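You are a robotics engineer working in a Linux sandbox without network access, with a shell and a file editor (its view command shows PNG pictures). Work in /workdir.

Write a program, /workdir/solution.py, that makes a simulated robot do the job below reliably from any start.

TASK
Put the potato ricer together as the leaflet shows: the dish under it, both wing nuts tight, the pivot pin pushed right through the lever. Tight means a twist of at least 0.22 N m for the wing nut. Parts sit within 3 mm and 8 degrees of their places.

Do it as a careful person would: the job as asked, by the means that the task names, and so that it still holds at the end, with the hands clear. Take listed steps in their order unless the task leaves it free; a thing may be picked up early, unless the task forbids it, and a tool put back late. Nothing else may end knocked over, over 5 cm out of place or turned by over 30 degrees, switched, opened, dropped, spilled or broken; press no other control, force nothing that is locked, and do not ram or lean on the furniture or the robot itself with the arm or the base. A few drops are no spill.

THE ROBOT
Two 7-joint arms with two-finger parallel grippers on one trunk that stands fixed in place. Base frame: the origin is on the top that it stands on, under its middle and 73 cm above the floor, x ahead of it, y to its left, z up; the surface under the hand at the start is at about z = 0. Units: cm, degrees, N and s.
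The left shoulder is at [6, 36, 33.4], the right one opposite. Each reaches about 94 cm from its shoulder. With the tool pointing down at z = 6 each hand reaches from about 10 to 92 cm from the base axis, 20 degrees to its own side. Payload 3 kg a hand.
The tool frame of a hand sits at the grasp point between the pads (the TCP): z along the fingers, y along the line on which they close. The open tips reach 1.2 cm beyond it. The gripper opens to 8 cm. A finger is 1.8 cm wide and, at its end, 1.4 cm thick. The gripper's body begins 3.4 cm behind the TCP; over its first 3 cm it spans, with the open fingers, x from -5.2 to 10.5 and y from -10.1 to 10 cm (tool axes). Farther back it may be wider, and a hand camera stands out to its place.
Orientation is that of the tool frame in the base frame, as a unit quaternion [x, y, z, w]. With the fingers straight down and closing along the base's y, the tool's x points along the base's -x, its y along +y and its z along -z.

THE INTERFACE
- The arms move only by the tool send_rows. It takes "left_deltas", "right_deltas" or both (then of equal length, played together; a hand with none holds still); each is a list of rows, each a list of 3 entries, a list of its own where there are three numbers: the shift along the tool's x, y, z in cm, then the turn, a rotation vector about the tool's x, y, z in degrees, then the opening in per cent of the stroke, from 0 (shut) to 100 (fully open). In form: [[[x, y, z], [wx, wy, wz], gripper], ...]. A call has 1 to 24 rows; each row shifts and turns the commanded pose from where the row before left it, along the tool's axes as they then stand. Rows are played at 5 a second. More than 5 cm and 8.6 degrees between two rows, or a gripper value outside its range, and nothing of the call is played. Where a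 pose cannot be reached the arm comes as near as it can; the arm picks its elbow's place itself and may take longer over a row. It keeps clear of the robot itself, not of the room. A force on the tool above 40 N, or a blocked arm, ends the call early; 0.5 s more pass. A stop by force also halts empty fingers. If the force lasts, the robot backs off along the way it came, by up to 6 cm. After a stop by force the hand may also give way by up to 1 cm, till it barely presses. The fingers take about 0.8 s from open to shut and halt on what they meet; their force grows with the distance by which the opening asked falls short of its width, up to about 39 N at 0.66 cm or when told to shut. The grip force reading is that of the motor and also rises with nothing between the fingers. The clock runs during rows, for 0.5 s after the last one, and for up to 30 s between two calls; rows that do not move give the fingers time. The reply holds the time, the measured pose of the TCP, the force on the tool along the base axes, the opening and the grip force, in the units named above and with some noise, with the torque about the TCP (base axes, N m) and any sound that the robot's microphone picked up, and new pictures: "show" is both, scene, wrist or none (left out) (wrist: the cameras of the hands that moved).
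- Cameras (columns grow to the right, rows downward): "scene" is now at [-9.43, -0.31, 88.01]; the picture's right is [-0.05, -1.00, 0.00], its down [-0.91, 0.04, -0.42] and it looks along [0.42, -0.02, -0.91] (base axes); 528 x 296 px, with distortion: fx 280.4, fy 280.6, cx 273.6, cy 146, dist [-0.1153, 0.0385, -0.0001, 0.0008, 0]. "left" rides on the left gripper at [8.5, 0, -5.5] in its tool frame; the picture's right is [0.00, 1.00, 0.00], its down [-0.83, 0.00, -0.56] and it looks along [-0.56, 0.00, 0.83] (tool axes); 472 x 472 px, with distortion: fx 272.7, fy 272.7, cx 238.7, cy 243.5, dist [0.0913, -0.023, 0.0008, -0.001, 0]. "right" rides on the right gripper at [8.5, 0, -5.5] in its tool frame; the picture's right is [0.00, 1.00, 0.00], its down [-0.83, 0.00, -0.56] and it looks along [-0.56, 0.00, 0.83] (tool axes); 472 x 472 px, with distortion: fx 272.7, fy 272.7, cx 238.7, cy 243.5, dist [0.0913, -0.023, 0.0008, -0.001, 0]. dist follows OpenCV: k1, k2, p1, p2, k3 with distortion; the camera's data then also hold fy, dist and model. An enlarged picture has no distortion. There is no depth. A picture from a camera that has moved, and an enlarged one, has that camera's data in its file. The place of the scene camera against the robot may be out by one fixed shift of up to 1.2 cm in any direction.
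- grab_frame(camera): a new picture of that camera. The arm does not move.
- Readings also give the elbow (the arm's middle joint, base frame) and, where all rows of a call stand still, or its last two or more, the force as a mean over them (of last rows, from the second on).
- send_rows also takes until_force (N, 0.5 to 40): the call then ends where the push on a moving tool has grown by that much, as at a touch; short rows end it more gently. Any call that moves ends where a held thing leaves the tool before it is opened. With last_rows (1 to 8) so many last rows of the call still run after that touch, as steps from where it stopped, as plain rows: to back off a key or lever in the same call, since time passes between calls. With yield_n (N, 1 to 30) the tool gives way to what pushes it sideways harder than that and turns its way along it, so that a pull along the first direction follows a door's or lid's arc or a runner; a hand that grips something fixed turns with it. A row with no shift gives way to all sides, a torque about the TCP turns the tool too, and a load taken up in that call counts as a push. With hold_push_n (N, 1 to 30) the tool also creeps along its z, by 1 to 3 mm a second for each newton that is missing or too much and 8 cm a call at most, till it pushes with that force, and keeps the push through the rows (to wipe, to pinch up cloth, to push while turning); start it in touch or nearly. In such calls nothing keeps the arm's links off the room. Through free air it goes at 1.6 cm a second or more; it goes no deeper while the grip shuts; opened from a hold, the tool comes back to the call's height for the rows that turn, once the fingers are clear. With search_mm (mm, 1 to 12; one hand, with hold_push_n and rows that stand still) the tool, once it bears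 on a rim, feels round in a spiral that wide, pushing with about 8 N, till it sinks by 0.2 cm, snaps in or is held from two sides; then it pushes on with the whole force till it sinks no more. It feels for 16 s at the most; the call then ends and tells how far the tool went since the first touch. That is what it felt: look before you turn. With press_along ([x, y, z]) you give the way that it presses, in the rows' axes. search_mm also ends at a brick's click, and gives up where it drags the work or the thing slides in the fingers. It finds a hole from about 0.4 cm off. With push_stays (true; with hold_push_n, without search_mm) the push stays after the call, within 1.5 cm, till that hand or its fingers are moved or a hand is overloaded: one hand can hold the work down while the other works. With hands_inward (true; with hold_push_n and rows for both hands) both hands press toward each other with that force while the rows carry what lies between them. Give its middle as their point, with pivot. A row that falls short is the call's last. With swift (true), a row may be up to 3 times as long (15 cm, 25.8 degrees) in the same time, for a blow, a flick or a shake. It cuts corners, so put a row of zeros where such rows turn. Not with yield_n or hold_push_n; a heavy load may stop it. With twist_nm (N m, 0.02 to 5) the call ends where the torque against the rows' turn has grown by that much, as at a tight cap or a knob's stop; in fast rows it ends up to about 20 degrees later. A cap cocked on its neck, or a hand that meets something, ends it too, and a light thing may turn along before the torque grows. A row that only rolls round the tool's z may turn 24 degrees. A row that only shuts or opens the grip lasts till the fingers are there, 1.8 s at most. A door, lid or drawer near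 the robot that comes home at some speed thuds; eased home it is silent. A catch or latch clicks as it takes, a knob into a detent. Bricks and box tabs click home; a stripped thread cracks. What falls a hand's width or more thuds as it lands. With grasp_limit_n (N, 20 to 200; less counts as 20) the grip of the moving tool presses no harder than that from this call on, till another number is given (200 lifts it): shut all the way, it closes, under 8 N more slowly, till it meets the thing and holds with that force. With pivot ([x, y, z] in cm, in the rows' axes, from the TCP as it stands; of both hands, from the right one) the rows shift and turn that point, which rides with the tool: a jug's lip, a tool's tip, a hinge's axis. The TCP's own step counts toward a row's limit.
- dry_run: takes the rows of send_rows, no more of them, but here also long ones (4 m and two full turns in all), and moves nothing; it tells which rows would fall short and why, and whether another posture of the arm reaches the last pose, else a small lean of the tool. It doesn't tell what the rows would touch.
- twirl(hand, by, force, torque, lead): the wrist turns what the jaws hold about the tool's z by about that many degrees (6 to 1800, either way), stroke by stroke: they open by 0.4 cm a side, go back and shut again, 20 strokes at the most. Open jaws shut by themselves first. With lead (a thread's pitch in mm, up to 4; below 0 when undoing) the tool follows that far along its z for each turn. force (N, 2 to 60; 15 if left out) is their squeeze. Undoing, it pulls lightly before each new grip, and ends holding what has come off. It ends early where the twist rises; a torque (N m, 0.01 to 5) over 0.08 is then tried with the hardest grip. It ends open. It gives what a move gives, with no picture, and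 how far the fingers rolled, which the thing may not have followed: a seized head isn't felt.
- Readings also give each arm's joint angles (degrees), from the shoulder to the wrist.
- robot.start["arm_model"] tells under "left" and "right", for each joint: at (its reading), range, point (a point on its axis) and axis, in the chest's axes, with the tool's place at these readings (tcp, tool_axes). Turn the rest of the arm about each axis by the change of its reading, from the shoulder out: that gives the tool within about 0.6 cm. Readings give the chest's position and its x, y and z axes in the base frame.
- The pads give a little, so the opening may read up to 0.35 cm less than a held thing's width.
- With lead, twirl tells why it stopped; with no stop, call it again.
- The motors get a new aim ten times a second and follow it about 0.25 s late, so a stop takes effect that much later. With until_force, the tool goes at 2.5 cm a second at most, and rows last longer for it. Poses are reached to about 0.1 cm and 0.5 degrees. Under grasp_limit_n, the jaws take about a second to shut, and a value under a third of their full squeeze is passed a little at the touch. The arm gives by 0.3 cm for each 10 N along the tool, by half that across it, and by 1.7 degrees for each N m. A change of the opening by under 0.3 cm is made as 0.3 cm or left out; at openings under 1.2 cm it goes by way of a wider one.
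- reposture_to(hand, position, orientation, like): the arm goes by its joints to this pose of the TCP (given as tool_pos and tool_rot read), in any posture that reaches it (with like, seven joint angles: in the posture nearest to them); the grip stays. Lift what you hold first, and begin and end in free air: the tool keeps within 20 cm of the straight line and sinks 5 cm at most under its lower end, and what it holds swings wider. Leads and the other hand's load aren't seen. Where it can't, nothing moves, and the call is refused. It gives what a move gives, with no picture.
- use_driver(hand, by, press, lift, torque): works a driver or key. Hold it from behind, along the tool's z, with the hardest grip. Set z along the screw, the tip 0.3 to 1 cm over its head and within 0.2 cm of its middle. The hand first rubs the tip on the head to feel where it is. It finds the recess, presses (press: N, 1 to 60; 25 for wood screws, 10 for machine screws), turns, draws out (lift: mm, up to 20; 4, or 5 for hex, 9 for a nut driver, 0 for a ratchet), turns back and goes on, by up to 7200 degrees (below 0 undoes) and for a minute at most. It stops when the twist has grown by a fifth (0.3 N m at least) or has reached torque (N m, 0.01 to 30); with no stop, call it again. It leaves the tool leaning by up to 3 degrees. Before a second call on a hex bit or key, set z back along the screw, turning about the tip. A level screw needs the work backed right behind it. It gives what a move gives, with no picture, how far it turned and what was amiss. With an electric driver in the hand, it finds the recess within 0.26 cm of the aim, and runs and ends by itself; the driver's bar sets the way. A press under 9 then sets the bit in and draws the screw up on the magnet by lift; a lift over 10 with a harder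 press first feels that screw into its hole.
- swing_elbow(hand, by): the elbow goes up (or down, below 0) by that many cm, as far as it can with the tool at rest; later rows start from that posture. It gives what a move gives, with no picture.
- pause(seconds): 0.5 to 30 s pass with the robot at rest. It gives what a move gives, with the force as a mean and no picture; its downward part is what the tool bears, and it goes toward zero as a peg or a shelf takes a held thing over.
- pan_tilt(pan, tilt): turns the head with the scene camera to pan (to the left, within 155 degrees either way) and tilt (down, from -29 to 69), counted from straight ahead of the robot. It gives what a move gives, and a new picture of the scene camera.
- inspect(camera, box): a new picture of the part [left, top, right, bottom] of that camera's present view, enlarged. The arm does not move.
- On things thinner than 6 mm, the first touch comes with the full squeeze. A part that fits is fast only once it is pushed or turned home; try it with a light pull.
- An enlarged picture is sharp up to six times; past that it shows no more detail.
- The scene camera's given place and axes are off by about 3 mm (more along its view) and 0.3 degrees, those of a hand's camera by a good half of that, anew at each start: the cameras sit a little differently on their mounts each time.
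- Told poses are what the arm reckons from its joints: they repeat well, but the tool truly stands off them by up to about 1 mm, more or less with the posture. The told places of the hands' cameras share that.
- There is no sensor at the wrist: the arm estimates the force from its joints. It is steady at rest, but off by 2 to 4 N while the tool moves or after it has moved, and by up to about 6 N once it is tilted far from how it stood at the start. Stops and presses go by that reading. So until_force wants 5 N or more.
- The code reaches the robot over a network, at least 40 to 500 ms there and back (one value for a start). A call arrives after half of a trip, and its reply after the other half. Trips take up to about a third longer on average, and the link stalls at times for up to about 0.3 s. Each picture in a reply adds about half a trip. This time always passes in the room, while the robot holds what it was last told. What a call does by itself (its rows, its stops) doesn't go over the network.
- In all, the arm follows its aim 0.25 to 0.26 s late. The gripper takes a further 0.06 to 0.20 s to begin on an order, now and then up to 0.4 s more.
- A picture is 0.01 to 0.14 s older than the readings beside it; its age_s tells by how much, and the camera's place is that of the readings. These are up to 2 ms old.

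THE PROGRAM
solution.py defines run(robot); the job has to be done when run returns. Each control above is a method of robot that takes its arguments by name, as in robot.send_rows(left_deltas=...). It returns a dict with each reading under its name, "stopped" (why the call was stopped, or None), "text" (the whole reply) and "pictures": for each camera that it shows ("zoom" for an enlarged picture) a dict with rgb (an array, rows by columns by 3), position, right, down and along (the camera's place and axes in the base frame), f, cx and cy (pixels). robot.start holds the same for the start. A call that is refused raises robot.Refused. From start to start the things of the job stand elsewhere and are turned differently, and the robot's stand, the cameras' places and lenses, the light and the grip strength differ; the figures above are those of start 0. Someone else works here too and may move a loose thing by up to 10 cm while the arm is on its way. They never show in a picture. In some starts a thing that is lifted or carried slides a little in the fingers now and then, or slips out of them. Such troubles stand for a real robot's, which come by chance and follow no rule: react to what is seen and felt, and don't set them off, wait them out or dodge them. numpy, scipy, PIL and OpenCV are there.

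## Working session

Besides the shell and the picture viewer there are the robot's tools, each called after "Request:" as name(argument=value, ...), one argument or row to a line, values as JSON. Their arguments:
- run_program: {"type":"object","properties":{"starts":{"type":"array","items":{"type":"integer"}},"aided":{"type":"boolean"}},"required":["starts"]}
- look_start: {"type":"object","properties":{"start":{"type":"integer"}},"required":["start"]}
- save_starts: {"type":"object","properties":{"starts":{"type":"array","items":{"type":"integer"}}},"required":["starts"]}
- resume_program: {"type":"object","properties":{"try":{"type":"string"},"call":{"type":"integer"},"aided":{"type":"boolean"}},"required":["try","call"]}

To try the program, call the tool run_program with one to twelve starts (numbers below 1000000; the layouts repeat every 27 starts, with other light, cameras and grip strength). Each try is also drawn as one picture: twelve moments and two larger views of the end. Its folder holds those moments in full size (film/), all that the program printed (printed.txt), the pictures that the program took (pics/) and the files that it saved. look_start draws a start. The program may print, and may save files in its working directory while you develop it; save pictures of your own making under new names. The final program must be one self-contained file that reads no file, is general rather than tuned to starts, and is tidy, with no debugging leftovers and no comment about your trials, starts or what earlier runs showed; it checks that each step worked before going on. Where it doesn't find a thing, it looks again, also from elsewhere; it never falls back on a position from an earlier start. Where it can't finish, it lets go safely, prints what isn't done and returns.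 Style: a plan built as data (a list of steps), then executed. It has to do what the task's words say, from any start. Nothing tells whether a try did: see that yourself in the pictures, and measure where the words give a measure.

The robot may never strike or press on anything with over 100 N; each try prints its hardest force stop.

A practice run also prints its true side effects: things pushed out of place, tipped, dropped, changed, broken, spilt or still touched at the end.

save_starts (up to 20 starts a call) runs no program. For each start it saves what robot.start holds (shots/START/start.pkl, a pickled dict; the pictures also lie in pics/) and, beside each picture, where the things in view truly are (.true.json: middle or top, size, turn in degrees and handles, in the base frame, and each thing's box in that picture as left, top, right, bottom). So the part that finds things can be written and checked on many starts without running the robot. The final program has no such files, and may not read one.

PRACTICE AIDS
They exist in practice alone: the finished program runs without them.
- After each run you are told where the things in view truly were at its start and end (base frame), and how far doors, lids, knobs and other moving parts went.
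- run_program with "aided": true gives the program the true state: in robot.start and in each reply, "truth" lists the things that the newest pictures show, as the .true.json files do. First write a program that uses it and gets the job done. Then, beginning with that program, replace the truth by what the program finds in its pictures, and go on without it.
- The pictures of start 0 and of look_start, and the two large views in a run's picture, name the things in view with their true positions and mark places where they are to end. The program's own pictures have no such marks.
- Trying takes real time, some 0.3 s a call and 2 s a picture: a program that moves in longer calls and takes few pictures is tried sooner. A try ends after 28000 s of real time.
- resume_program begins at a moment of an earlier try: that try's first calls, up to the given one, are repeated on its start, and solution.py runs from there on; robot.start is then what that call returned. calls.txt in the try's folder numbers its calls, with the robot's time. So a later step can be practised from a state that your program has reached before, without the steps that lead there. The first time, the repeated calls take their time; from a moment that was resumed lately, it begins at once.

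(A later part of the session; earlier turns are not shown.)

```bash
cd /workdir; sed -n '/^== 15/,$p' runs/058_start1018/dbg.txt | cut -c1-170 | head -90; grep -A1 'guide posts' runs/058_start101[48]/dbg.txt | cut -c1-150
```

```text
== 15 lay the lever in the bridge 909.3 #474 cpu 242
plan lever right 16.2 2.0
   located lever 0.74 err [-0.03 -0.01  0.  ] yaw -0.6 tilt 0.0/0 #480 cpu 243
there lever [-0.02  0.01  0.11 -0.94  0.06 -0.21] 0.85 #483 cpu 243
grip lever 0.78 34.0
guide bridge [ 0.15  0.1   0.02 -0.02  0.01 -0.36] 0.47
   stand stand 0.47 err [ 0.11 -0.13  0.  ] yaw -0.7 tilt 0.0/0 #488 cpu 243
   #490 send_rows stopped in row 11 (right hand): the force on the tool changed by as much as was asked; the 
lower lever 0.15 [-0.09  0.    0.15] [-3.7, -0.1, 1.7] #490 cpu 243
seat lever [ 0.04  0.07  0.01  0.    0.14 -0.09] 0.81
   seated lever 0.81 err [-0.08  0.01  0.3 ] yaw 0.3 tilt 0.0/2 #493 cpu 243
== 16 line up the eye of the lever 948.4 #493 cpu 243
guide bridge [ 0.01 -0.1  -0.02 -0.03  0.02 -0.14] 0.71
   stand stand 0.71 err [ 0.   -0.11  0.  ] yaw -0.9 tilt 0.0/0 #497 cpu 244
lever [ 0.02  0.14  0.01 -0.01  0.   -0.11] 0.82
   lever lever 0.82 err [-0.05 -0.01  0.3 ] yaw 0.1 tilt 0.0/2 #498 cpu 244
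== 17 put the pivot pin in 952.5 #498 cpu 244
plan pin right 41.1 8.0
   located pin 0.69 err [-0.04 -0.06  0.  ] yaw -0.5 tilt 0.0/0 #502 cpu 245
there pin [-0.04  0.01  0.03  0.14  0.29  0.03] 0.63 #505 cpu 246
grip pin 1.95 33.7
hold pin [-0.02  0.    0.    0.07 -0.42  0.02] 0.79
   held pin 0.79 err [-0.02  0.01 -0.02] yaw -0.5 tilt 0.5/0 #508 cpu 246
hold pin [-0.01  0.    0.    0.1  -0.36  0.24] 0.73
   held pin 0.73 err [-0.    0.04  0.03] yaw -0.8 tilt 0.8/0 #511 cpu 247
guide bridge [-0.17 -0.02  0.01  0.01  0.06  0.8 ] 0.38
   stand stand 0.38 err [0.03 0.05 0.  ] yaw -0.1 tilt 0.0/0 #512 cpu 247
   #514 send_rows stopped in row 7 (right hand): the force on the tool changed by as much as was asked; the  
lower pin 1.69 [-0.47 -1.63 -0.  ] [-3.2, -0.6, -0.1] #514 cpu 247
   #515 send_rows  the right tool went since the first touch: [0.51, 0.2, 0.08]
felt pin 1.35 [ 0.05 -1.42  0.05] [-8.4, -6.4, 0.2] #515 cpu 248
hold pin [0.04 0.02 0.08 0.56 0.43 1.29] 0.74
   held pin 0.74 err [-0.02  0.08  0.03] yaw -0.5 tilt 1.6/2 #518 cpu 248
guide bridge [ 0.19  0.43  0.03 -0.    0.06  3.  ] 0.37
   stand stand 0.37 err [-0.01 -0.05  0.  ] yaw -0.1 tilt 0.0/0 #519 cpu 249
   #521 send_rows stopped in row 6 (right hand): the force on the tool changed by as much as was asked; the  
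lower pin 2.07 [-0.49 -2.01 -0.01] [-2.0, -0.6, -0.2] #521 cpu 249
   #522 send_rows  the right tool went since the first touch: [0.78, 0.15, 0.08]
felt pin 1.17 [ 0.45 -1.31  0.1 ] [-2.6, -6.0, -1.1] #522 cpu 249
hold pin [ 0.06 -0.    0.09  0.15  0.17 -0.37] 0.73
   held pin 0.73 err [ 0.04  0.04 -0.  ] yaw -0.8 tilt 1.5/2 #525 cpu 249
guide bridge [ 0.33  0.53 -0.09  0.01  0.02  2.43] 0.21
whole [ 0.29  0.73  0.09  0.06 -0.12  5.13] 0.57
   stand stand 0.57 err [ 0.04 -0.    0.  ] yaw 0.1 tilt 0.0/0 #527 cpu 251
   #529 send_rows stopped in row 8 (right hand): the force on the tool changed by as much as was asked; the  
lower pin 1.44 [-0.21 -1.42 -0.06] [-4.2, -1.2, -1.4] #529 cpu 251
   #530 send_rows stopped in row 2 (right hand): it sank and bears again, or is held from two sides; the com the right tool went since the first touch: [0.1, 0.03, -0.04]
felt pin 1.38 [-0.09 -1.38 -0.08] [-3.6, 0.6, 0.2] #530 cpu 251
hold pin [ 0.02 -0.    0.01  0.16 -0.07 -0.24] 0.74
   held pin 0.74 err [ 0.05  0.05 -0.  ] yaw -0.6 tilt 1.2/2 #533 cpu 252
While trying to put the pivot pin in: the pin does not go into its hole.
hold pin [-0.21  0.    0.04 -0.01  5.04 -0.65] 0.73
   held pin 0.73 err [ 0.11  0.02 -0.31] yaw -0.1 tilt 5.0/1 #537 cpu 253
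hold pin [ 0.    0.    0.   -0.1   0.03 -0.23] 0.74
   held pin 0.74 err [ 0.11 -0.12 -0.22] yaw 0.4 tilt 0.5/3 #541 cpu 254
   #543 send_rows stopped in row 9 (right hand): the force on the tool changed by as much as was asked; the  
lower pin -0.17 [ 0.06  0.03 -0.17] [-1.3, -1.0, 1.4] #543 cpu 254
aside pin [ 40. -18.] 0 #545 cpu 254
plan pin left 20.0 2.0
   located pin 0.66 err [-0.07  0.04  0.  ] yaw -0.1 tilt 0.0/0 #551 cpu 255
there pin [-0.15 -0.02  0.14  0.06  0.65  0.22] 0.81 #554 cpu 256
grip pin 1.95 34.4
hold pin [ 0.17  0.   -0.15 -0.14  1.36  0.04] 0.76
   held pin 0.76 err [ 0.07 -0.17  0.1 ] yaw -0.2 tilt 1.1/0 #557 cpu 257
hold pin [-0.01 -0.   -0.   -0.02  0.14  0.15] 0.7
   held pin 0.70 err [-0.02  0.06  0.2 ] yaw 0.1 tilt 0.1/1 #560 cpu 258
guide bridge [-0.    0.   -0.04  0.12  0.15  0.95] 0.5
   stand stand 0.50 err [-0.06 -0.    0.  ] yaw 0.0 tilt 0.0/0 #561 cpu 258
   #563 send_rows stopped in row 8 (left hand): the force on the tool changed by as much as was asked; the c 
lower pin 1.44 [-0.15 -1.43  0.11] [-1.4, -0.5, -1.1] #563 cpu 258
   #564 send_rows stopped in row 2 (left hand): it sank and bears again, or is held from two sides; the comm the left tool went since the first touch: [0.33, 1.62, 0.05]
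felt pin -0.23 [0.18 0.21 0.17] [0.2, -1.6, -1.7] #564 cpu 258
== 18 press the pivot pin home 1121.4 #566 cpu 258
guide bridge [-0.08  0.14 -0.01  0.07  0.01  0.69] 0.65
   stand stand 0.65 err [-0.01 -0.04  0.  ] yaw -0.3 tilt 0.0/0 #571 cpu 259
pressed 4.89 [-0.9, -3.6, 3.6] #575 cpu 259
== 19 take the hands away 1141.6 #576 cpu 259
The potato ricer is put together.
runs/058_start1014/dbg.txt:guide posts [-0.1  -0.06  0.01  0.   -0.    0.11] 0.49
runs/058_start1014/dbg.txt-   stand stand 0.49 err [-0.02 -0.03  0.  ] yaw -0.2 tilt 0.0/0 #216 cpu 154
--
runs/058_start1014/dbg.txt:guide posts [-0.05 -0.09  0.01  0.    0.   -0.04] 0.58
runs/058_start1014/dbg.txt-   stand stand 0.58 err [-0.02 -0.04  0.  ] yaw -0.3 tilt 0.0/0 #320 cpu 207
--
runs/058_start1018/dbg.txt:guide posts [-0.02 -0.    0.01  0.   -0.   -0.05] 0.51
runs/058_start1018/dbg.txt-   stand stand 0.51 err [ 0.03 -0.02  0.  ] yaw -0.6 tilt 0.0/0 #171 cpu 144
--
runs/058_start1018/dbg.txt:guide posts [-0.13  0.14  0.01  0.    0.    0.23] 0.66
runs/058_start1018/dbg.txt-   stand stand 0.66 err [0.08 0.   0.  ] yaw -0.4 tilt 0.0/0 #260 cpu 186
```

```bash
cd /workdir; for d in runs/0{38,41,46,58}_*; do [ -f $d/dbg.txt ] || continue; awk -v d=$(basename $d) '/^== 16/{s=1} /^== 18/{s=0} s&&/^lever /{lv=$0} s&&/^(lower|felt) pin/{gsub(/ #.*/,""); o=o" | "$1" "$3; if($1=="felt"){x=$0; sub(/^[^\[]*/,"",x); sub(/\].*/,"]",x); o=o" "x}} s&&/^plan pin/{p=p" "$3"/"$5} END{if(o) print d,p,o}' $d/dbg.txt; done | cut -c1-220
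```

```text
038_start43  right/8.0  | lower -0.06
038_start44  right/8.0  | lower 2.36 | felt -0.05 [ 0.07  0.01 -0.25]
038_start46  right/8.0  | lower 0.06
038_start47  left/0.0  | lower 0.29
038_start51  left/8.0  | lower 2.4 | felt -0.05 [ 0.    0.05 -0.32]
041_start58  right/0.0  | lower 0.11
041_start60  right/2.0  | lower 0.05
041_start62  left/2.0  | lower 1.32 | felt 0.04 [ 0.18 -0.03  0.06]
041_start69  left/2.0  | lower 0.16
041_start70  right/0.0  | lower 2.45 | felt 0.12 [-0.05 -0.12  0.17]
041_start80  right/2.0  | lower -0.04
041_start92  None/None left/10.0 None/None right/12.0 None/None right/12.0 right/12.0 None/None right/12.0 right/12.0 right/2.0  | lower -0.09 | lower 0.06 | lower -0.1 | lower 2.51 | felt 0.18 [-0.04 -0.17  0.16]
046_start100  right/8.0  | lower 0.14
046_start101  left/0.0  | lower 0.22
046_start102  right/2.0  | lower 0.05
046_start103  right/2.0  | lower 1.32 | felt -0.19 [ 0.47  0.05 -0.08]
046_start104  right/2.0  | lower 0.03
046_start105  left/2.0  | lower 0.04
046_start106  left/2.0 left/2.0  | lower 0.16
046_start107  right/2.0  | lower -0.03
046_start108  left/0.0 right/2.0 right/2.0  | lower 1.66 | felt 1.47 [ 1.07 -1.01 -0.07] | lower 1.69 | felt 0.67 [ 0.58 -0.35  0.22]
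046_start109  right/2.0 right/2.0 right/2.0  | lower -0.03
058_start1014  left/8.0 None/None left/10.0 left/2.0 left/2.0 left/2.0 left/0.0 right/2.0 left/2.0 None/None right/2.0 left/12.0 right/2.0  | lower 0.1 | lower 0.0
058_start1018  right/8.0 left/2.0  | lower 1.69 | felt 1.35 [ 0.05 -1.42  0.05] | lower 2.07 | felt 1.17 [ 0.45 -1.31  0.1 ] | lower 1.44 | felt 1.38 [-0.09 -1.38 -0.08] | lower -0.17 | lower 1.44 | felt -0.23 [0.18 0.21
```

```bash
cd /workdir; sed -n '/^== 17/,/^== 18/p' runs/058_start1014/dbg.txt | cut -c1-150 | head -50
```

```text
== 17 put the pivot pin in 1160.3 #578 cpu 267
plan pin left 36.2 8.0
   located pin 0.64 err [ 0.01 -0.01  0.  ] yaw -0.2 tilt 0.0/0 #585 cpu 268
plan pin None inf None
plan pin left 14.8 10.0
plan pin left 16.2 2.0
plan pin left 21.7 2.0
plan pin left 15.6 2.0
plan pin left 22.2 0.0
plan pin right 16.8 2.0
plan pin left 20.0 2.0
plan pin None inf None
plan pin right 17.4 2.0
plan pin left 23.5 12.0
   located pin 0.74 err [ 0.01 -0.02  0.  ] yaw -0.5 tilt 0.0/0 #589 cpu 279
there pin [-0.04 -0.02  0.11  0.34 -0.74 -0.35] 0.75 #592 cpu 279
grip pin 4.57 36.9
hold pin [-0.03 -0.01 -0.07  0.94 -0.18  0.43] 0.81
   held pin 0.81 err [-0.02 -0.05  0.13] yaw -0.5 tilt 0.8/0 #595 cpu 280
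hold pin [ 0.05  0.    0.06  0.12 -0.04  0.09] 0.85
   held pin 0.85 err [-0.13  0.    0.13] yaw -0.5 tilt 0.2/0 #598 cpu 281
   #600 send_rows stopped in row 9 (left hand): the force on the tool changed by as much as was asked; the c 
lower pin 0.1 [-0.02 -0.02  0.1 ] [-0.4, -1.0, 0.7] #600 cpu 281
aside pin [40. 16.] 0 #602 cpu 281
plan pin right 16.9 2.0
   located pin 0.62 err [ 0.02 -0.04  0.  ] yaw 0.1 tilt 0.0/0 #608 cpu 282
there pin [-0.06 -0.02  0.07 -0.01  0.73  0.04] 0.71 #611 cpu 282
grip pin 1.96 37.1
hold pin [-0.25 -0.01  0.02 -0.23 -1.65 -0.27] 0.77
   held pin 0.77 err [ 0.02  0.11 -0.12] yaw 0.3 tilt 1.6/0 #614 cpu 283
hold pin [-0.    0.01  0.    0.2   0.01  0.17] 0.69
   held pin 0.69 err [ 0.03  0.14 -0.03] yaw -0.2 tilt 0.2/1 #617 cpu 284
guide bridge [-0.08 -0.01  0.02 -0.03  0.05  0.33] 0.46
   stand stand 0.46 err [-0.05 -0.02  0.  ] yaw -0.1 tilt 0.0/0 #618 cpu 285
   #620 send_rows stopped in row 12 (right hand): the force on the tool changed by as much as was asked; the 
lower pin 0.0 [-0.01 -0.   -0.07] [0.7, -0.5, 1.1] #620 cpu 285
== 18 press the pivot pin home 1254.0 #622 cpu 285
```

Request:
run_program(
  starts=[1008,1010,1011,1012,1013,1015,1016,1017,1019,1020],
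  aided=true,
)

```text
start 1008: the program ran to its end; ended at 1256 s after 622 calls; force stops 0; side effects: none; picture: runs/059_start1008/film.png
truly, at the start (base frame, cm): ricer stand middle [22.2, -21.0, 9.2], turned -79.0 degrees; mash dish middle [16.4, -2.3, 2.2], turned -73.0 degrees; spacer tube middle [21.0, 9.1, 2.8], turned -62.0 degrees; spacer tube middle [25.4, 12.8, 2.8], turned -92.0 degrees; ricer cradle middle [39.7, 0.6, 0.5], turned -98.0 degrees; ricing sieve middle [42.2, -14.5, 1.0], turned -86.0 degrees; ricer barrel middle [43.4, -27.5, 3.0], turned -94.0 degrees; ricer plunger middle [41.2, -37.0, 5.5], turned -77.0 degrees; ricer bridge middle [24.3, -44.3, 2.4], turned -79.0 degrees; ricer lever middle [24.9, -58.9, 0.9], turned -88.0 degrees; pivot pin middle [38.0, -49.8, 1.0], turned -79.0 degrees; wing nut middle [24.8, 18.2, 1.0], turned -66.0 degrees; wing nut middle [38.6, -56.5, 1.0], turned -47.0 degrees; ricer leaflet middle [60.1, -26.8, 13.3], turned -90.0 degrees
truly, at the end (base frame, cm): ricer stand middle [27.1, -2.4, 9.2], turned -88.0 degrees; mash dish middle [27.1, -2.4, 3.7], turned -64.0 degrees; spacer tube middle [26.9, 4.6, 4.3], turned -72.0 degrees; spacer tube middle [27.2, -9.4, 4.3], turned -62.0 degrees; ricer cradle middle [27.0, -2.4, 7.5], turned -88.0 degrees; ricing sieve middle [27.0, -2.3, 8.4], turned -136.0 degrees; ricer barrel middle [27.1, -2.3, 10.7], turned -143.0 degrees; ricer plunger middle [27.1, -2.3, 13.2], turned 34.0 degrees; ricer bridge middle [27.3, -2.4, 18.2], turned -88.0 degrees; ricer lever middle [23.0, -2.4, 19.5], turned -88.0 degrees; pivot pin middle [32.1, -3.4, 19.4], turned -88.0 degrees; wing nut middle [26.9, 4.6, 17.8], turned -123.0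 degrees; wing nut middle [27.3, -9.4, 17.8], turned 59.0 degrees
While trying to put the pivot pin in: the pin does not go into its hole.
The potato ricer is put together.

start 1010: the program ran to its end; ended at 1102 s after 616 calls; force stops 0; side effects: none; picture: runs/059_start1010/film.png
truly, at the start (base frame, cm): ricer stand middle [30.4, 32.9, 9.2], turned -88.0 degrees; spacer tube middle [28.7, 67.9, 2.8], turned -102.0 degrees; ricer cradle middle [39.3, 54.5, 0.5], turned -73.0 degrees; ricing sieve middle [43.0, 38.0, 1.0], turned -100.0 degrees; ricer barrel middle [42.6, 26.3, 3.0], turned -98.0 degrees; ricer plunger middle [40.5, 13.9, 5.5], turned -103.0 degrees; ricer bridge middle [14.6, 15.2, 2.4], turned -93.0 degrees; ricer lever middle [25.3, -3.3, 0.9], turned -121.0 degrees; pivot pin middle [30.3, 15.9, 1.0], turned -84.0 degrees; wing nut middle [48.0, 3.3, 1.0], turned -50.0 degrees; ricer leaflet middle [59.3, 30.6, 13.3], turned -89.0 degrees
truly, at the end (base frame, cm): ricer stand middle [31.6, 2.5, 9.2], turned -88.0 degrees; mash dish middle [31.7, 2.5, 3.7], turned -50.0 degrees; spacer tube middle [31.8, -4.5, 4.3], turned -136.0 degrees; spacer tube middle [31.4, 9.4, 4.3], turned 149.0 degrees; ricer cradle middle [31.5, 2.5, 7.5], turned -88.0 degrees; ricing sieve middle [31.5, 2.5, 8.4], turned -149.0 degrees; ricer barrel middle [31.5, 2.5, 10.7], turned -129.0 degrees; ricer plunger middle [31.5, 2.6, 13.2], turned -151.0 degrees; ricer bridge middle [31.8, 2.6, 18.2], turned -89.0 degrees; ricer lever middle [27.5, 2.6, 19.5], turned -88.0 degrees; pivot pin middle [36.6, 1.6, 19.4], turned -88.0 degrees; wing nut middle [31.8, -4.5, 17.8], turned 62.0 degrees; wing nut middle [31.4, 9.5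, 17.8], turned -139.0 degrees
The potato ricer is put together.

start 1011: the program ran to its end; ended at 1116 s after 612 calls; force stops 1, the hardest at 40 N; side effects: none; picture: runs/059_start1011/film.png
truly, at the start (base frame, cm): ricer stand middle [23.0, 33.4, 9.2], turned -102.0 degrees; ricer cradle middle [37.5, 57.0, 0.5], turned -94.0 degrees; ricing sieve middle [40.9, 41.1, 1.0], turned -107.0 degrees; ricer barrel middle [41.9, 28.1, 3.0], turned -89.0 degrees; ricer plunger middle [36.4, 15.0, 5.5], turned -105.0 degrees; ricer bridge middle [17.0, 12.3, 2.4], turned -86.0 degrees; ricer lever middle [34.5, -1.6, 0.9], turned -100.0 degrees; pivot pin middle [43.9, 14.9, 1.0], turned -71.0 degrees; wing nut middle [45.5, 5.2, 1.0], turned -60.0 degrees; ricer leaflet middle [57.8, 31.1, 13.3], turned -91.0 degrees
truly, at the end (base frame, cm): ricer stand middle [25.8, -0.1, 9.2], turned -83.0 degrees; mash dish middle [25.9, -0.1, 3.7], turned -19.0 degrees; spacer tube middle [25.0, 6.8, 4.3], turned 176.0 degrees; spacer tube middle [26.7, -7.1, 4.3], turned 137.0 degrees; ricer cradle middle [25.8, -0.2, 7.5], turned -83.0 degrees; ricing sieve middle [25.8, -0.1, 8.4], turned -169.0 degrees; ricer barrel middle [25.7, -0.1, 10.7], turned -133.0 degrees; ricer plunger middle [25.8, -0.1, 13.2], turned -128.0 degrees; ricer bridge middle [26.0, -0.1, 18.2], turned -83.0 degrees; ricer lever middle [21.8, -0.7, 19.5], turned -82.0 degrees; pivot pin middle [30.9, -0.6, 19.4], turned -83.0 degrees; wing nut middle [26.7, -7.0, 17.8], turned 54.0 degrees; wing nut middle [24.9, 6.9, 17.8], turned -115.0 degrees
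The potato ricer is put together.

start 1012: the program ran to its end; ended at 1358 s after 674 calls; force stops 0; side effects: none; picture: runs/059_start1012/film.png
truly, at the start (base frame, cm): ricer stand middle [24.0, -20.4, 9.2], turned -98.0 degrees; mash dish middle [20.3, -1.7, 2.2], turned -105.0 degrees; spacer tube middle [10.5, -3.2, 2.8], turned -65.0 degrees; spacer tube middle [24.2, 7.5, 2.8], turned -98.0 degrees; ricer cradle middle [37.0, 1.4, 0.5], turned -104.0 degrees; ricing sieve middle [39.6, -15.7, 1.0], turned -92.0 degrees; ricer barrel middle [37.8, -27.9, 3.0], turned -52.0 degrees; ricer plunger middle [36.3, -39.6, 5.5], turned -69.0 degrees; ricer bridge middle [23.0, -44.9, 2.4], turned -83.0 degrees; ricer lever middle [31.7, -60.8, 0.9], turned -107.0 degrees; pivot pin middle [44.3, -37.8, 1.0], turned -93.0 degrees; wing nut middle [21.7, 19.6, 1.0], turned -115.0 degrees; wing nut middle [42.7, -48.3, 1.0], turned -81.0 degrees; ricer leaflet middle [58.5, -23.0, 13.3], turned -86.0 degrees
truly, at the end (base frame, cm): ricer stand middle [32.2, -1.2, 9.2], turned -112.0 degrees; mash dish middle [32.3, -1.3, 3.7], turned -119.0 degrees; spacer tube middle [29.5, -7.7, 4.3], turned -59.0 degrees; spacer tube middle [34.9, 5.2, 4.3], turned -90.0 degrees; ricer cradle middle [32.2, -1.3, 7.5], turned -112.0 degrees; ricing sieve middle [32.2, -1.4, 8.4], turned -65.0 degrees; ricer barrel middle [32.3, -1.4, 10.7], turned -85.0 degrees; ricer plunger middle [32.2, -1.3, 13.2], turned 38.0 degrees; ricer bridge middle [32.4, -1.3, 18.2], turned -112.0 degrees; ricer lever middle [28.4, 0.2, 19.5], turned -111.0 degrees; pivot pin middle [36.4, -4.2, 19.4], turned -112.0 degrees; wing nut middle [34.8, 5.3,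 17.8], turned -150.0 degrees; wing nut middle [29.5, -7.7, 17.8], turned 13.0 degrees
While trying to set the stand within reach: the cradle slipped out of the right hand.
While trying to slide the cradle down the posts: the cradle slipped out of the left hand.
While trying to put the bridge on the posts: the bridge slipped out of the right hand.
The potato ricer is put together.

start 1013: the program ran to its end; ended at 1217 s after 615 calls; force stops 0; side effects: none; picture: runs/059_start1013/film.png
truly, at the start (base frame, cm): ricer stand middle [29.1, 33.3, 9.2], turned -88.0 degrees; spacer tube middle [30.8, 58.4, 2.8], turned -61.0 degrees; ricer cradle middle [40.8, 58.7, 0.5], turned -77.0 degrees; ricing sieve middle [42.1, 40.8, 1.0], turned -82.0 degrees; ricer barrel middle [40.9, 24.7, 3.0], turned -99.0 degrees; ricer plunger middle [31.1, 13.5, 5.5], turned -79.0 degrees; ricer bridge middle [16.2, 11.3, 2.4], turned -66.0 degrees; ricer lever middle [32.5, -4.8, 0.9], turned -96.0 degrees; pivot pin middle [45.9, 13.2, 1.0], turned -82.0 degrees; wing nut middle [40.5, 13.3, 1.0], turned -85.0 degrees; ricer leaflet middle [59.8, 33.3, 13.3], turned -87.0 degrees
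truly, at the end (base frame, cm): ricer stand middle [30.1, 0.1, 9.2], turned -87.0 degrees; mash dish middle [30.1, 0.1, 3.7], turned -175.0 degrees; spacer tube middle [30.5, -6.9, 4.3], turned -160.0 degrees; spacer tube middle [29.7, 7.1, 4.3], turned -132.0 degrees; ricer cradle middle [30.1, 0.2, 7.5], turned 93.0 degrees; ricing sieve middle [30.1, 0.1, 8.4], turned -133.0 degrees; ricer barrel middle [30.1, 0.1, 10.7], turned -106.0 degrees; ricer plunger middle [30.1, 0.1, 13.2], turned -126.0 degrees; ricer bridge middle [30.3, 0.2, 18.2], turned -87.0 degrees; ricer lever middle [26.0, -0.1, 19.5], turned -87.0 degrees; pivot pin middle [35.1, -0.7, 19.4], turned -87.0 degrees; wing nut middle [30.5, -6.8, 17.8], turned 51.0 degrees; wing nut middle [29.8, 7.1, 17.8], turned -123.0 degrees
While trying to slide the cradle down the posts: the fingers met something on the way to the cradle.
The potato ricer is put together.

start 1015: the program ran to its end; ended at 522 s after 276 calls; force stops 0; side effects: none; picture: runs/059_start1015/film.png
truly, at the start (base frame, cm): ricer stand middle [27.8, -23.9, 9.2], turned -71.0 degrees; mash dish middle [14.1, -4.3, 2.2], turned -116.0 degrees; spacer tube middle [19.8, 12.7, 2.8], turned -119.0 degrees; spacer tube middle [19.8, 6.5, 2.8], turned -64.0 degrees; ricer cradle middle [38.3, 7.2, 0.5], turned -94.0 degrees; ricing sieve middle [42.4, -10.2, 1.0], turned -83.0 degrees; ricer barrel middle [42.4, -27.5, 3.0], turned -91.0 degrees; ricer plunger middle [43.4, -36.9, 5.5], turned -83.0 degrees; ricer bridge middle [28.6, -45.1, 2.4], turned -90.0 degrees; ricer lever middle [26.5, -59.3, 0.9], turned -85.0 degrees; pivot pin middle [39.0, -44.5, 1.0], turned -78.0 degrees;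 wing nut middle [27.4, 2.4, 1.0], turned -53.0 degrees; wing nut middle [42.3, -51.4, 1.0], turned -53.0 degrees; ricer leaflet middle [58.4, -28.0, 13.3], turned -91.0 degrees; green lid knob middle [23.5, -72.5, 1.7], turned -180.0 degrees
truly, at the end (base frame, cm): ricer stand middle [28.5, -9.1, 9.2], turned -90.0 degrees; mash dish middle [28.5, -9.1, 3.7], turned -26.0 degrees; spacer tube middle [28.5, -16.1, 4.3], turned -131.0 degrees; spacer tube middle [28.5, -2.1, 4.3], turned -95.0 degrees; ricer cradle middle [28.4, -9.1, 7.5], turned -90.0 degrees; ricing sieve middle [28.5, -9.1, 8.4], turned -136.0 degrees; ricer barrel middle [28.6, -9.1, 10.7], turned -143.0 degrees; ricer plunger middle [28.5, -9.1, 13.2], turned -34.0 degrees; ricer bridge middle [28.9, -9.2, 18.2], turned -90.0 degrees; ricer lever middle [26.5, -59.3, 0.9], turned -85.0 degrees; pivot pin middle [39.0, -44.5, 1.0], turned -78.0 degrees; wing nut middle [27.4, 2.4, 1.0], turned -53.0 degrees; wing nut middle [42.3, -51.4, 1.0], turned -53.0 degrees
While trying to put on the first wing nut: no hand can get at the nut.
While trying to put on the first wing nut: no hand can get at the nut.
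While trying to put on the first wing nut: no hand can get at the nut.
While trying to put on the first wing nut: no hand can get at the nut.
While trying to put on the first wing nut: no hand can get at the nut.
While trying to put on the first wing nut: no hand can get at the nut.
While trying to put on the first wing nut: no hand can get at the nut.
While trying to put on the first wing nut: no hand can get at the nut.
Not done (no hand can get at the nut): put on the first wing nut; tighten the first wing nut; put on the second wing nut; tighten the second wing nut; lay the lever in the bridge; line up the eye of the lever; put the pivot pin in; press the pivot pin home; take the hands away.

start 1016: the program ran to its end; ended at 1299 s after 644 calls; force stops 0; side effects: none; picture: runs/059_start1016/film.png
truly, at the start (base frame, cm): ricer stand middle [17.4, -21.1, 9.2], turned -89.0 degrees; mash dish middle [17.1, -2.7, 2.2], turned -84.0 degrees; spacer tube middle [14.2, 11.9, 2.8], turned -108.0 degrees; spacer tube middle [21.7, 7.0, 2.8], turned -71.0 degrees; ricer cradle middle [36.2, 3.7, 0.5], turned -95.0 degrees; ricing sieve middle [37.1, -14.4, 1.0], turned -113.0 degrees; ricer barrel middle [36.0, -30.1, 3.0], turned -102.0 degrees; ricer plunger middle [35.5, -40.9, 5.5], turned -102.0 degrees; ricer bridge middle [22.9, -41.5, 2.4], turned -88.0 degrees; pivot pin middle [33.6, -49.2, 1.0], turned -116.0 degrees; wing nut middle [26.4, 5.6, 1.0], turned -115.0 degrees; wing nut middle [46.0, -46.2, 1.0], turned -44.0 degrees; ricer leaflet middle [54.9, -18.5, 13.3], turned -93.0 degrees
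truly, at the end (base frame, cm): ricer stand middle [31.3, 1.4, 9.2], turned -115.0 degrees; mash dish middle [31.4, 1.3, 3.7], turned -157.0 degrees; spacer tube middle [28.3, -5.0, 4.3], turned -93.0 degrees; spacer tube middle [34.3, 7.7, 4.3], turned -84.0 degrees; ricer cradle middle [31.2, 1.3, 7.5], turned -115.0 degrees; ricing sieve middle [31.2, 1.3, 8.4], turned -27.0 degrees; ricer barrel middle [31.3, 1.2, 10.7], turned 143.0 degrees; ricer plunger middle [31.3, 1.3, 13.2], turned 23.0 degrees; ricer bridge middle [31.4, 1.2, 18.2], turned -115.0 degrees; ricer lever middle [27.5, 3.0, 19.5], turned -115.0 degrees; pivot pin middle [35.3, -1.8, 19.4], turned -115.0 degrees; wing nut middle [34.2, 7.7, 17.8], turned 25.0 degrees; wing nut middle [28.3, -5.0, 17.8], turned 30.0 degrees
While trying to put the pivot pin in: the pin does not go into its hole.
The potato ricer is put together.

start 1017: the program ran to its end; ended at 975 s after 547 calls; force stops 1, the hardest at 40 N; side effects: none; picture: runs/059_start1017/film.png
truly, at the start (base frame, cm): ricer stand middle [22.9, -18.3, 9.2], turned -67.0 degrees; mash dish middle [17.2, 3.2, 2.2], turned -109.0 degrees; spacer tube middle [6.5, 6.0, 2.8], turned -99.0 degrees; spacer tube middle [16.4, 12.7, 2.8], turned -95.0 degrees; ricer cradle middle [38.7, 4.2, 0.5], turned -68.0 degrees; ricing sieve middle [40.2, -11.8, 1.0], turned -105.0 degrees; ricer barrel middle [41.0, -22.5, 3.0], turned -95.0 degrees; ricer plunger middle [40.6, -35.2, 5.5], turned -89.0 degrees; ricer bridge middle [23.3, -39.8, 2.4], turned -90.0 degrees; ricer lever middle [18.8, -55.0, 0.9], turned -112.0 degrees; pivot pin middle [32.9, -42.3, 1.0], turned -81.0 degrees; wing nut middle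 [37.2, -44.2, 1.0], turned -96.0 degrees; ricer leaflet middle [59.0, -22.2, 13.3], turned -86.0 degrees; green lid knob middle [23.5, -67.5, 1.7], turned -180.0 degrees; short vented board middle [37.5, -80.5, 3.2], turned -90.0 degrees; short vented board middle [33.5, -80.5, 3.2], turned -90.0 degrees
truly, at the end (base frame, cm): ricer stand middle [24.5, 0.4, 9.2], turned -104.0 degrees; mash dish middle [24.6, 0.4, 3.7], turned 163.0 degrees; spacer tube middle [22.9, -6.3, 4.3], turned -107.0 degrees; spacer tube middle [26.2, 7.3, 4.3], turned -99.0 degrees; ricer cradle middle [24.4, 0.5, 7.5], turned -104.0 degrees; ricing sieve middle [24.5, 0.5, 8.4], turned -170.0 degrees; ricer barrel middle [24.5, 0.4, 10.7], turned -78.0 degrees; ricer plunger middle [24.5, 0.4, 13.2], turned -13.0 degrees; ricer bridge middle [24.7, 0.4, 18.2], turned -104.0 degrees; ricer lever middle [20.6, 1.4, 19.5], turned -104.0 degrees; pivot pin middle [29.1, -1.9, 19.4], turned -103.0 degrees; wing nut middle [26.1, 7.2, 17.8], turned -142.0 degrees; wing nut middle [22.9, -6.4, 17.8], turned -141.0 degrees
While trying to put on the first wing nut: no hand can get at the nut.
The potato ricer is put together.

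start 1019: the program ran to its end; ended at 1244 s after 614 calls; force stops 0; side effects: none; picture: runs/059_start1019/film.png
truly, at the start (base frame, cm): ricer stand middle [21.9, 34.2, 9.2], turned -88.0 degrees; mash dish middle [20.4, 53.6, 2.2], turned -87.0 degrees; spacer tube middle [32.0, 61.1, 2.8], turned -87.0 degrees; spacer tube middle [31.2, 54.2, 2.8], turned -96.0 degrees; ricer cradle middle [40.8, 57.5, 0.5], turned -86.0 degrees; ricing sieve middle [36.9, 41.8, 1.0], turned -107.0 degrees; ricer barrel middle [37.4, 25.7, 3.0], turned -103.0 degrees; ricer plunger middle [35.3, 14.4, 5.5], turned -116.0 degrees; ricer bridge middle [14.1, 13.0, 2.4], turned -110.0 degrees; ricer lever middle [27.3, -4.6, 0.9], turned -65.0 degrees; pivot pin middle [27.5, 13.9, 1.0], turned -81.0 degrees; wing nut middle [28.7, 71.1, 1.0], turned -68.0 degrees; wing nut middle [49.4, 11.2, 1.0], turned -82.0 degrees; ricer leaflet middle [57.6, 41.2, 13.3], turned -90.0 degrees
truly, at the end (base frame, cm): ricer stand middle [28.2, -2.5, 9.2], turned -75.0 degrees; mash dish middle [28.2, -2.5, 3.7], turned -141.0 degrees; spacer tube middle [30.0, -9.2, 4.3], turned -163.0 degrees; spacer tube middle [26.3, 4.2, 4.3], turned -172.0 degrees; ricer cradle middle [28.1, -2.5, 7.5], turned 105.0 degrees; ricing sieve middle [28.2, -2.5, 8.4], turned -123.0 degrees; ricer barrel middle [28.3, -2.5, 10.7], turned 2.0 degrees; ricer plunger middle [28.2, -2.5, 13.2], turned -90.0 degrees; ricer bridge middle [28.4, -2.4, 18.2], turned -75.0 degrees; ricer lever middle [24.2, -3.6, 19.5], turned -74.0 degrees; pivot pin middle [33.2, -2.2, 19.4], turned -74.0 degrees; wing nut middle [30.0, -9.2, 17.8], turned 72.0 degrees; wing nut middle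 [26.3, 4.2, 17.8], turned -106.0 degrees
The potato ricer is put together.

start 1020: the program ran to its end; ended at 1122 s after 580 calls; force stops 0; side effects: none; picture: runs/059_start1020/film.png
truly, at the start (base frame, cm): ricer stand middle [17.3, -21.6, 9.2], turned -95.0 degrees; mash dish middle [12.8, -1.4, 2.2], turned -94.0 degrees; spacer tube middle [13.8, 7.2, 2.8], turned -118.0 degrees; spacer tube middle [22.7, 0.9, 2.8], turned -67.0 degrees; ricer cradle middle [31.8, 1.2, 0.5], turned -94.0 degrees; ricing sieve middle [35.9, -13.9, 1.0], turned -89.0 degrees; ricer barrel middle [38.2, -27.7, 3.0], turned -118.0 degrees; ricer plunger middle [36.0, -39.6, 5.5], turned -94.0 degrees; ricer bridge middle [22.6, -42.9, 2.4], turned -97.0 degrees; ricer lever middle [27.1, -61.9, 0.9], turned -126.0 degrees; pivot pin middle [34.6, -50.5, 1.0], turned -97.0 degrees; wing nut middle [17.1, 13.7, 1.0], turned -116.0 degrees; wing nut middle [45.5, -49.8, 1.0], turned -97.0 degrees; ricer leaflet middle [55.2, -20.5, 13.3], turned -92.0 degrees
truly, at the end (base frame, cm): ricer stand middle [29.5, 1.2, 9.2], turned -120.0 degrees; mash dish middle [29.6, 1.1, 3.7], turned -35.0 degrees; spacer tube middle [26.0, -4.9, 4.3], turned -120.0 degrees; spacer tube middle [33.0, 7.3, 4.3], turned -128.0 degrees; ricer cradle middle [29.5, 1.2, 7.5], turned 60.0 degrees; ricing sieve middle [29.4, 1.2, 8.4], turned -70.0 degrees; ricer barrel middle [29.4, 1.3, 10.7], turned -97.0 degrees; ricer plunger middle [29.5, 1.2, 13.2], turned 25.0 degrees; ricer bridge middle [29.7, 1.0, 18.2], turned -120.0 degrees; ricer lever middle [26.0, 3.1, 19.5], turned -119.0 degrees; pivot pin middle [33.2, -2.3, 19.4], turned -120.0 degrees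; wing nut middle [33.0, 7.2, 17.8], turned -154.0 degrees; wing nut middle [26.0, -4.9, 17.8], turned 28.0 degrees
The potato ricer is put together.
```

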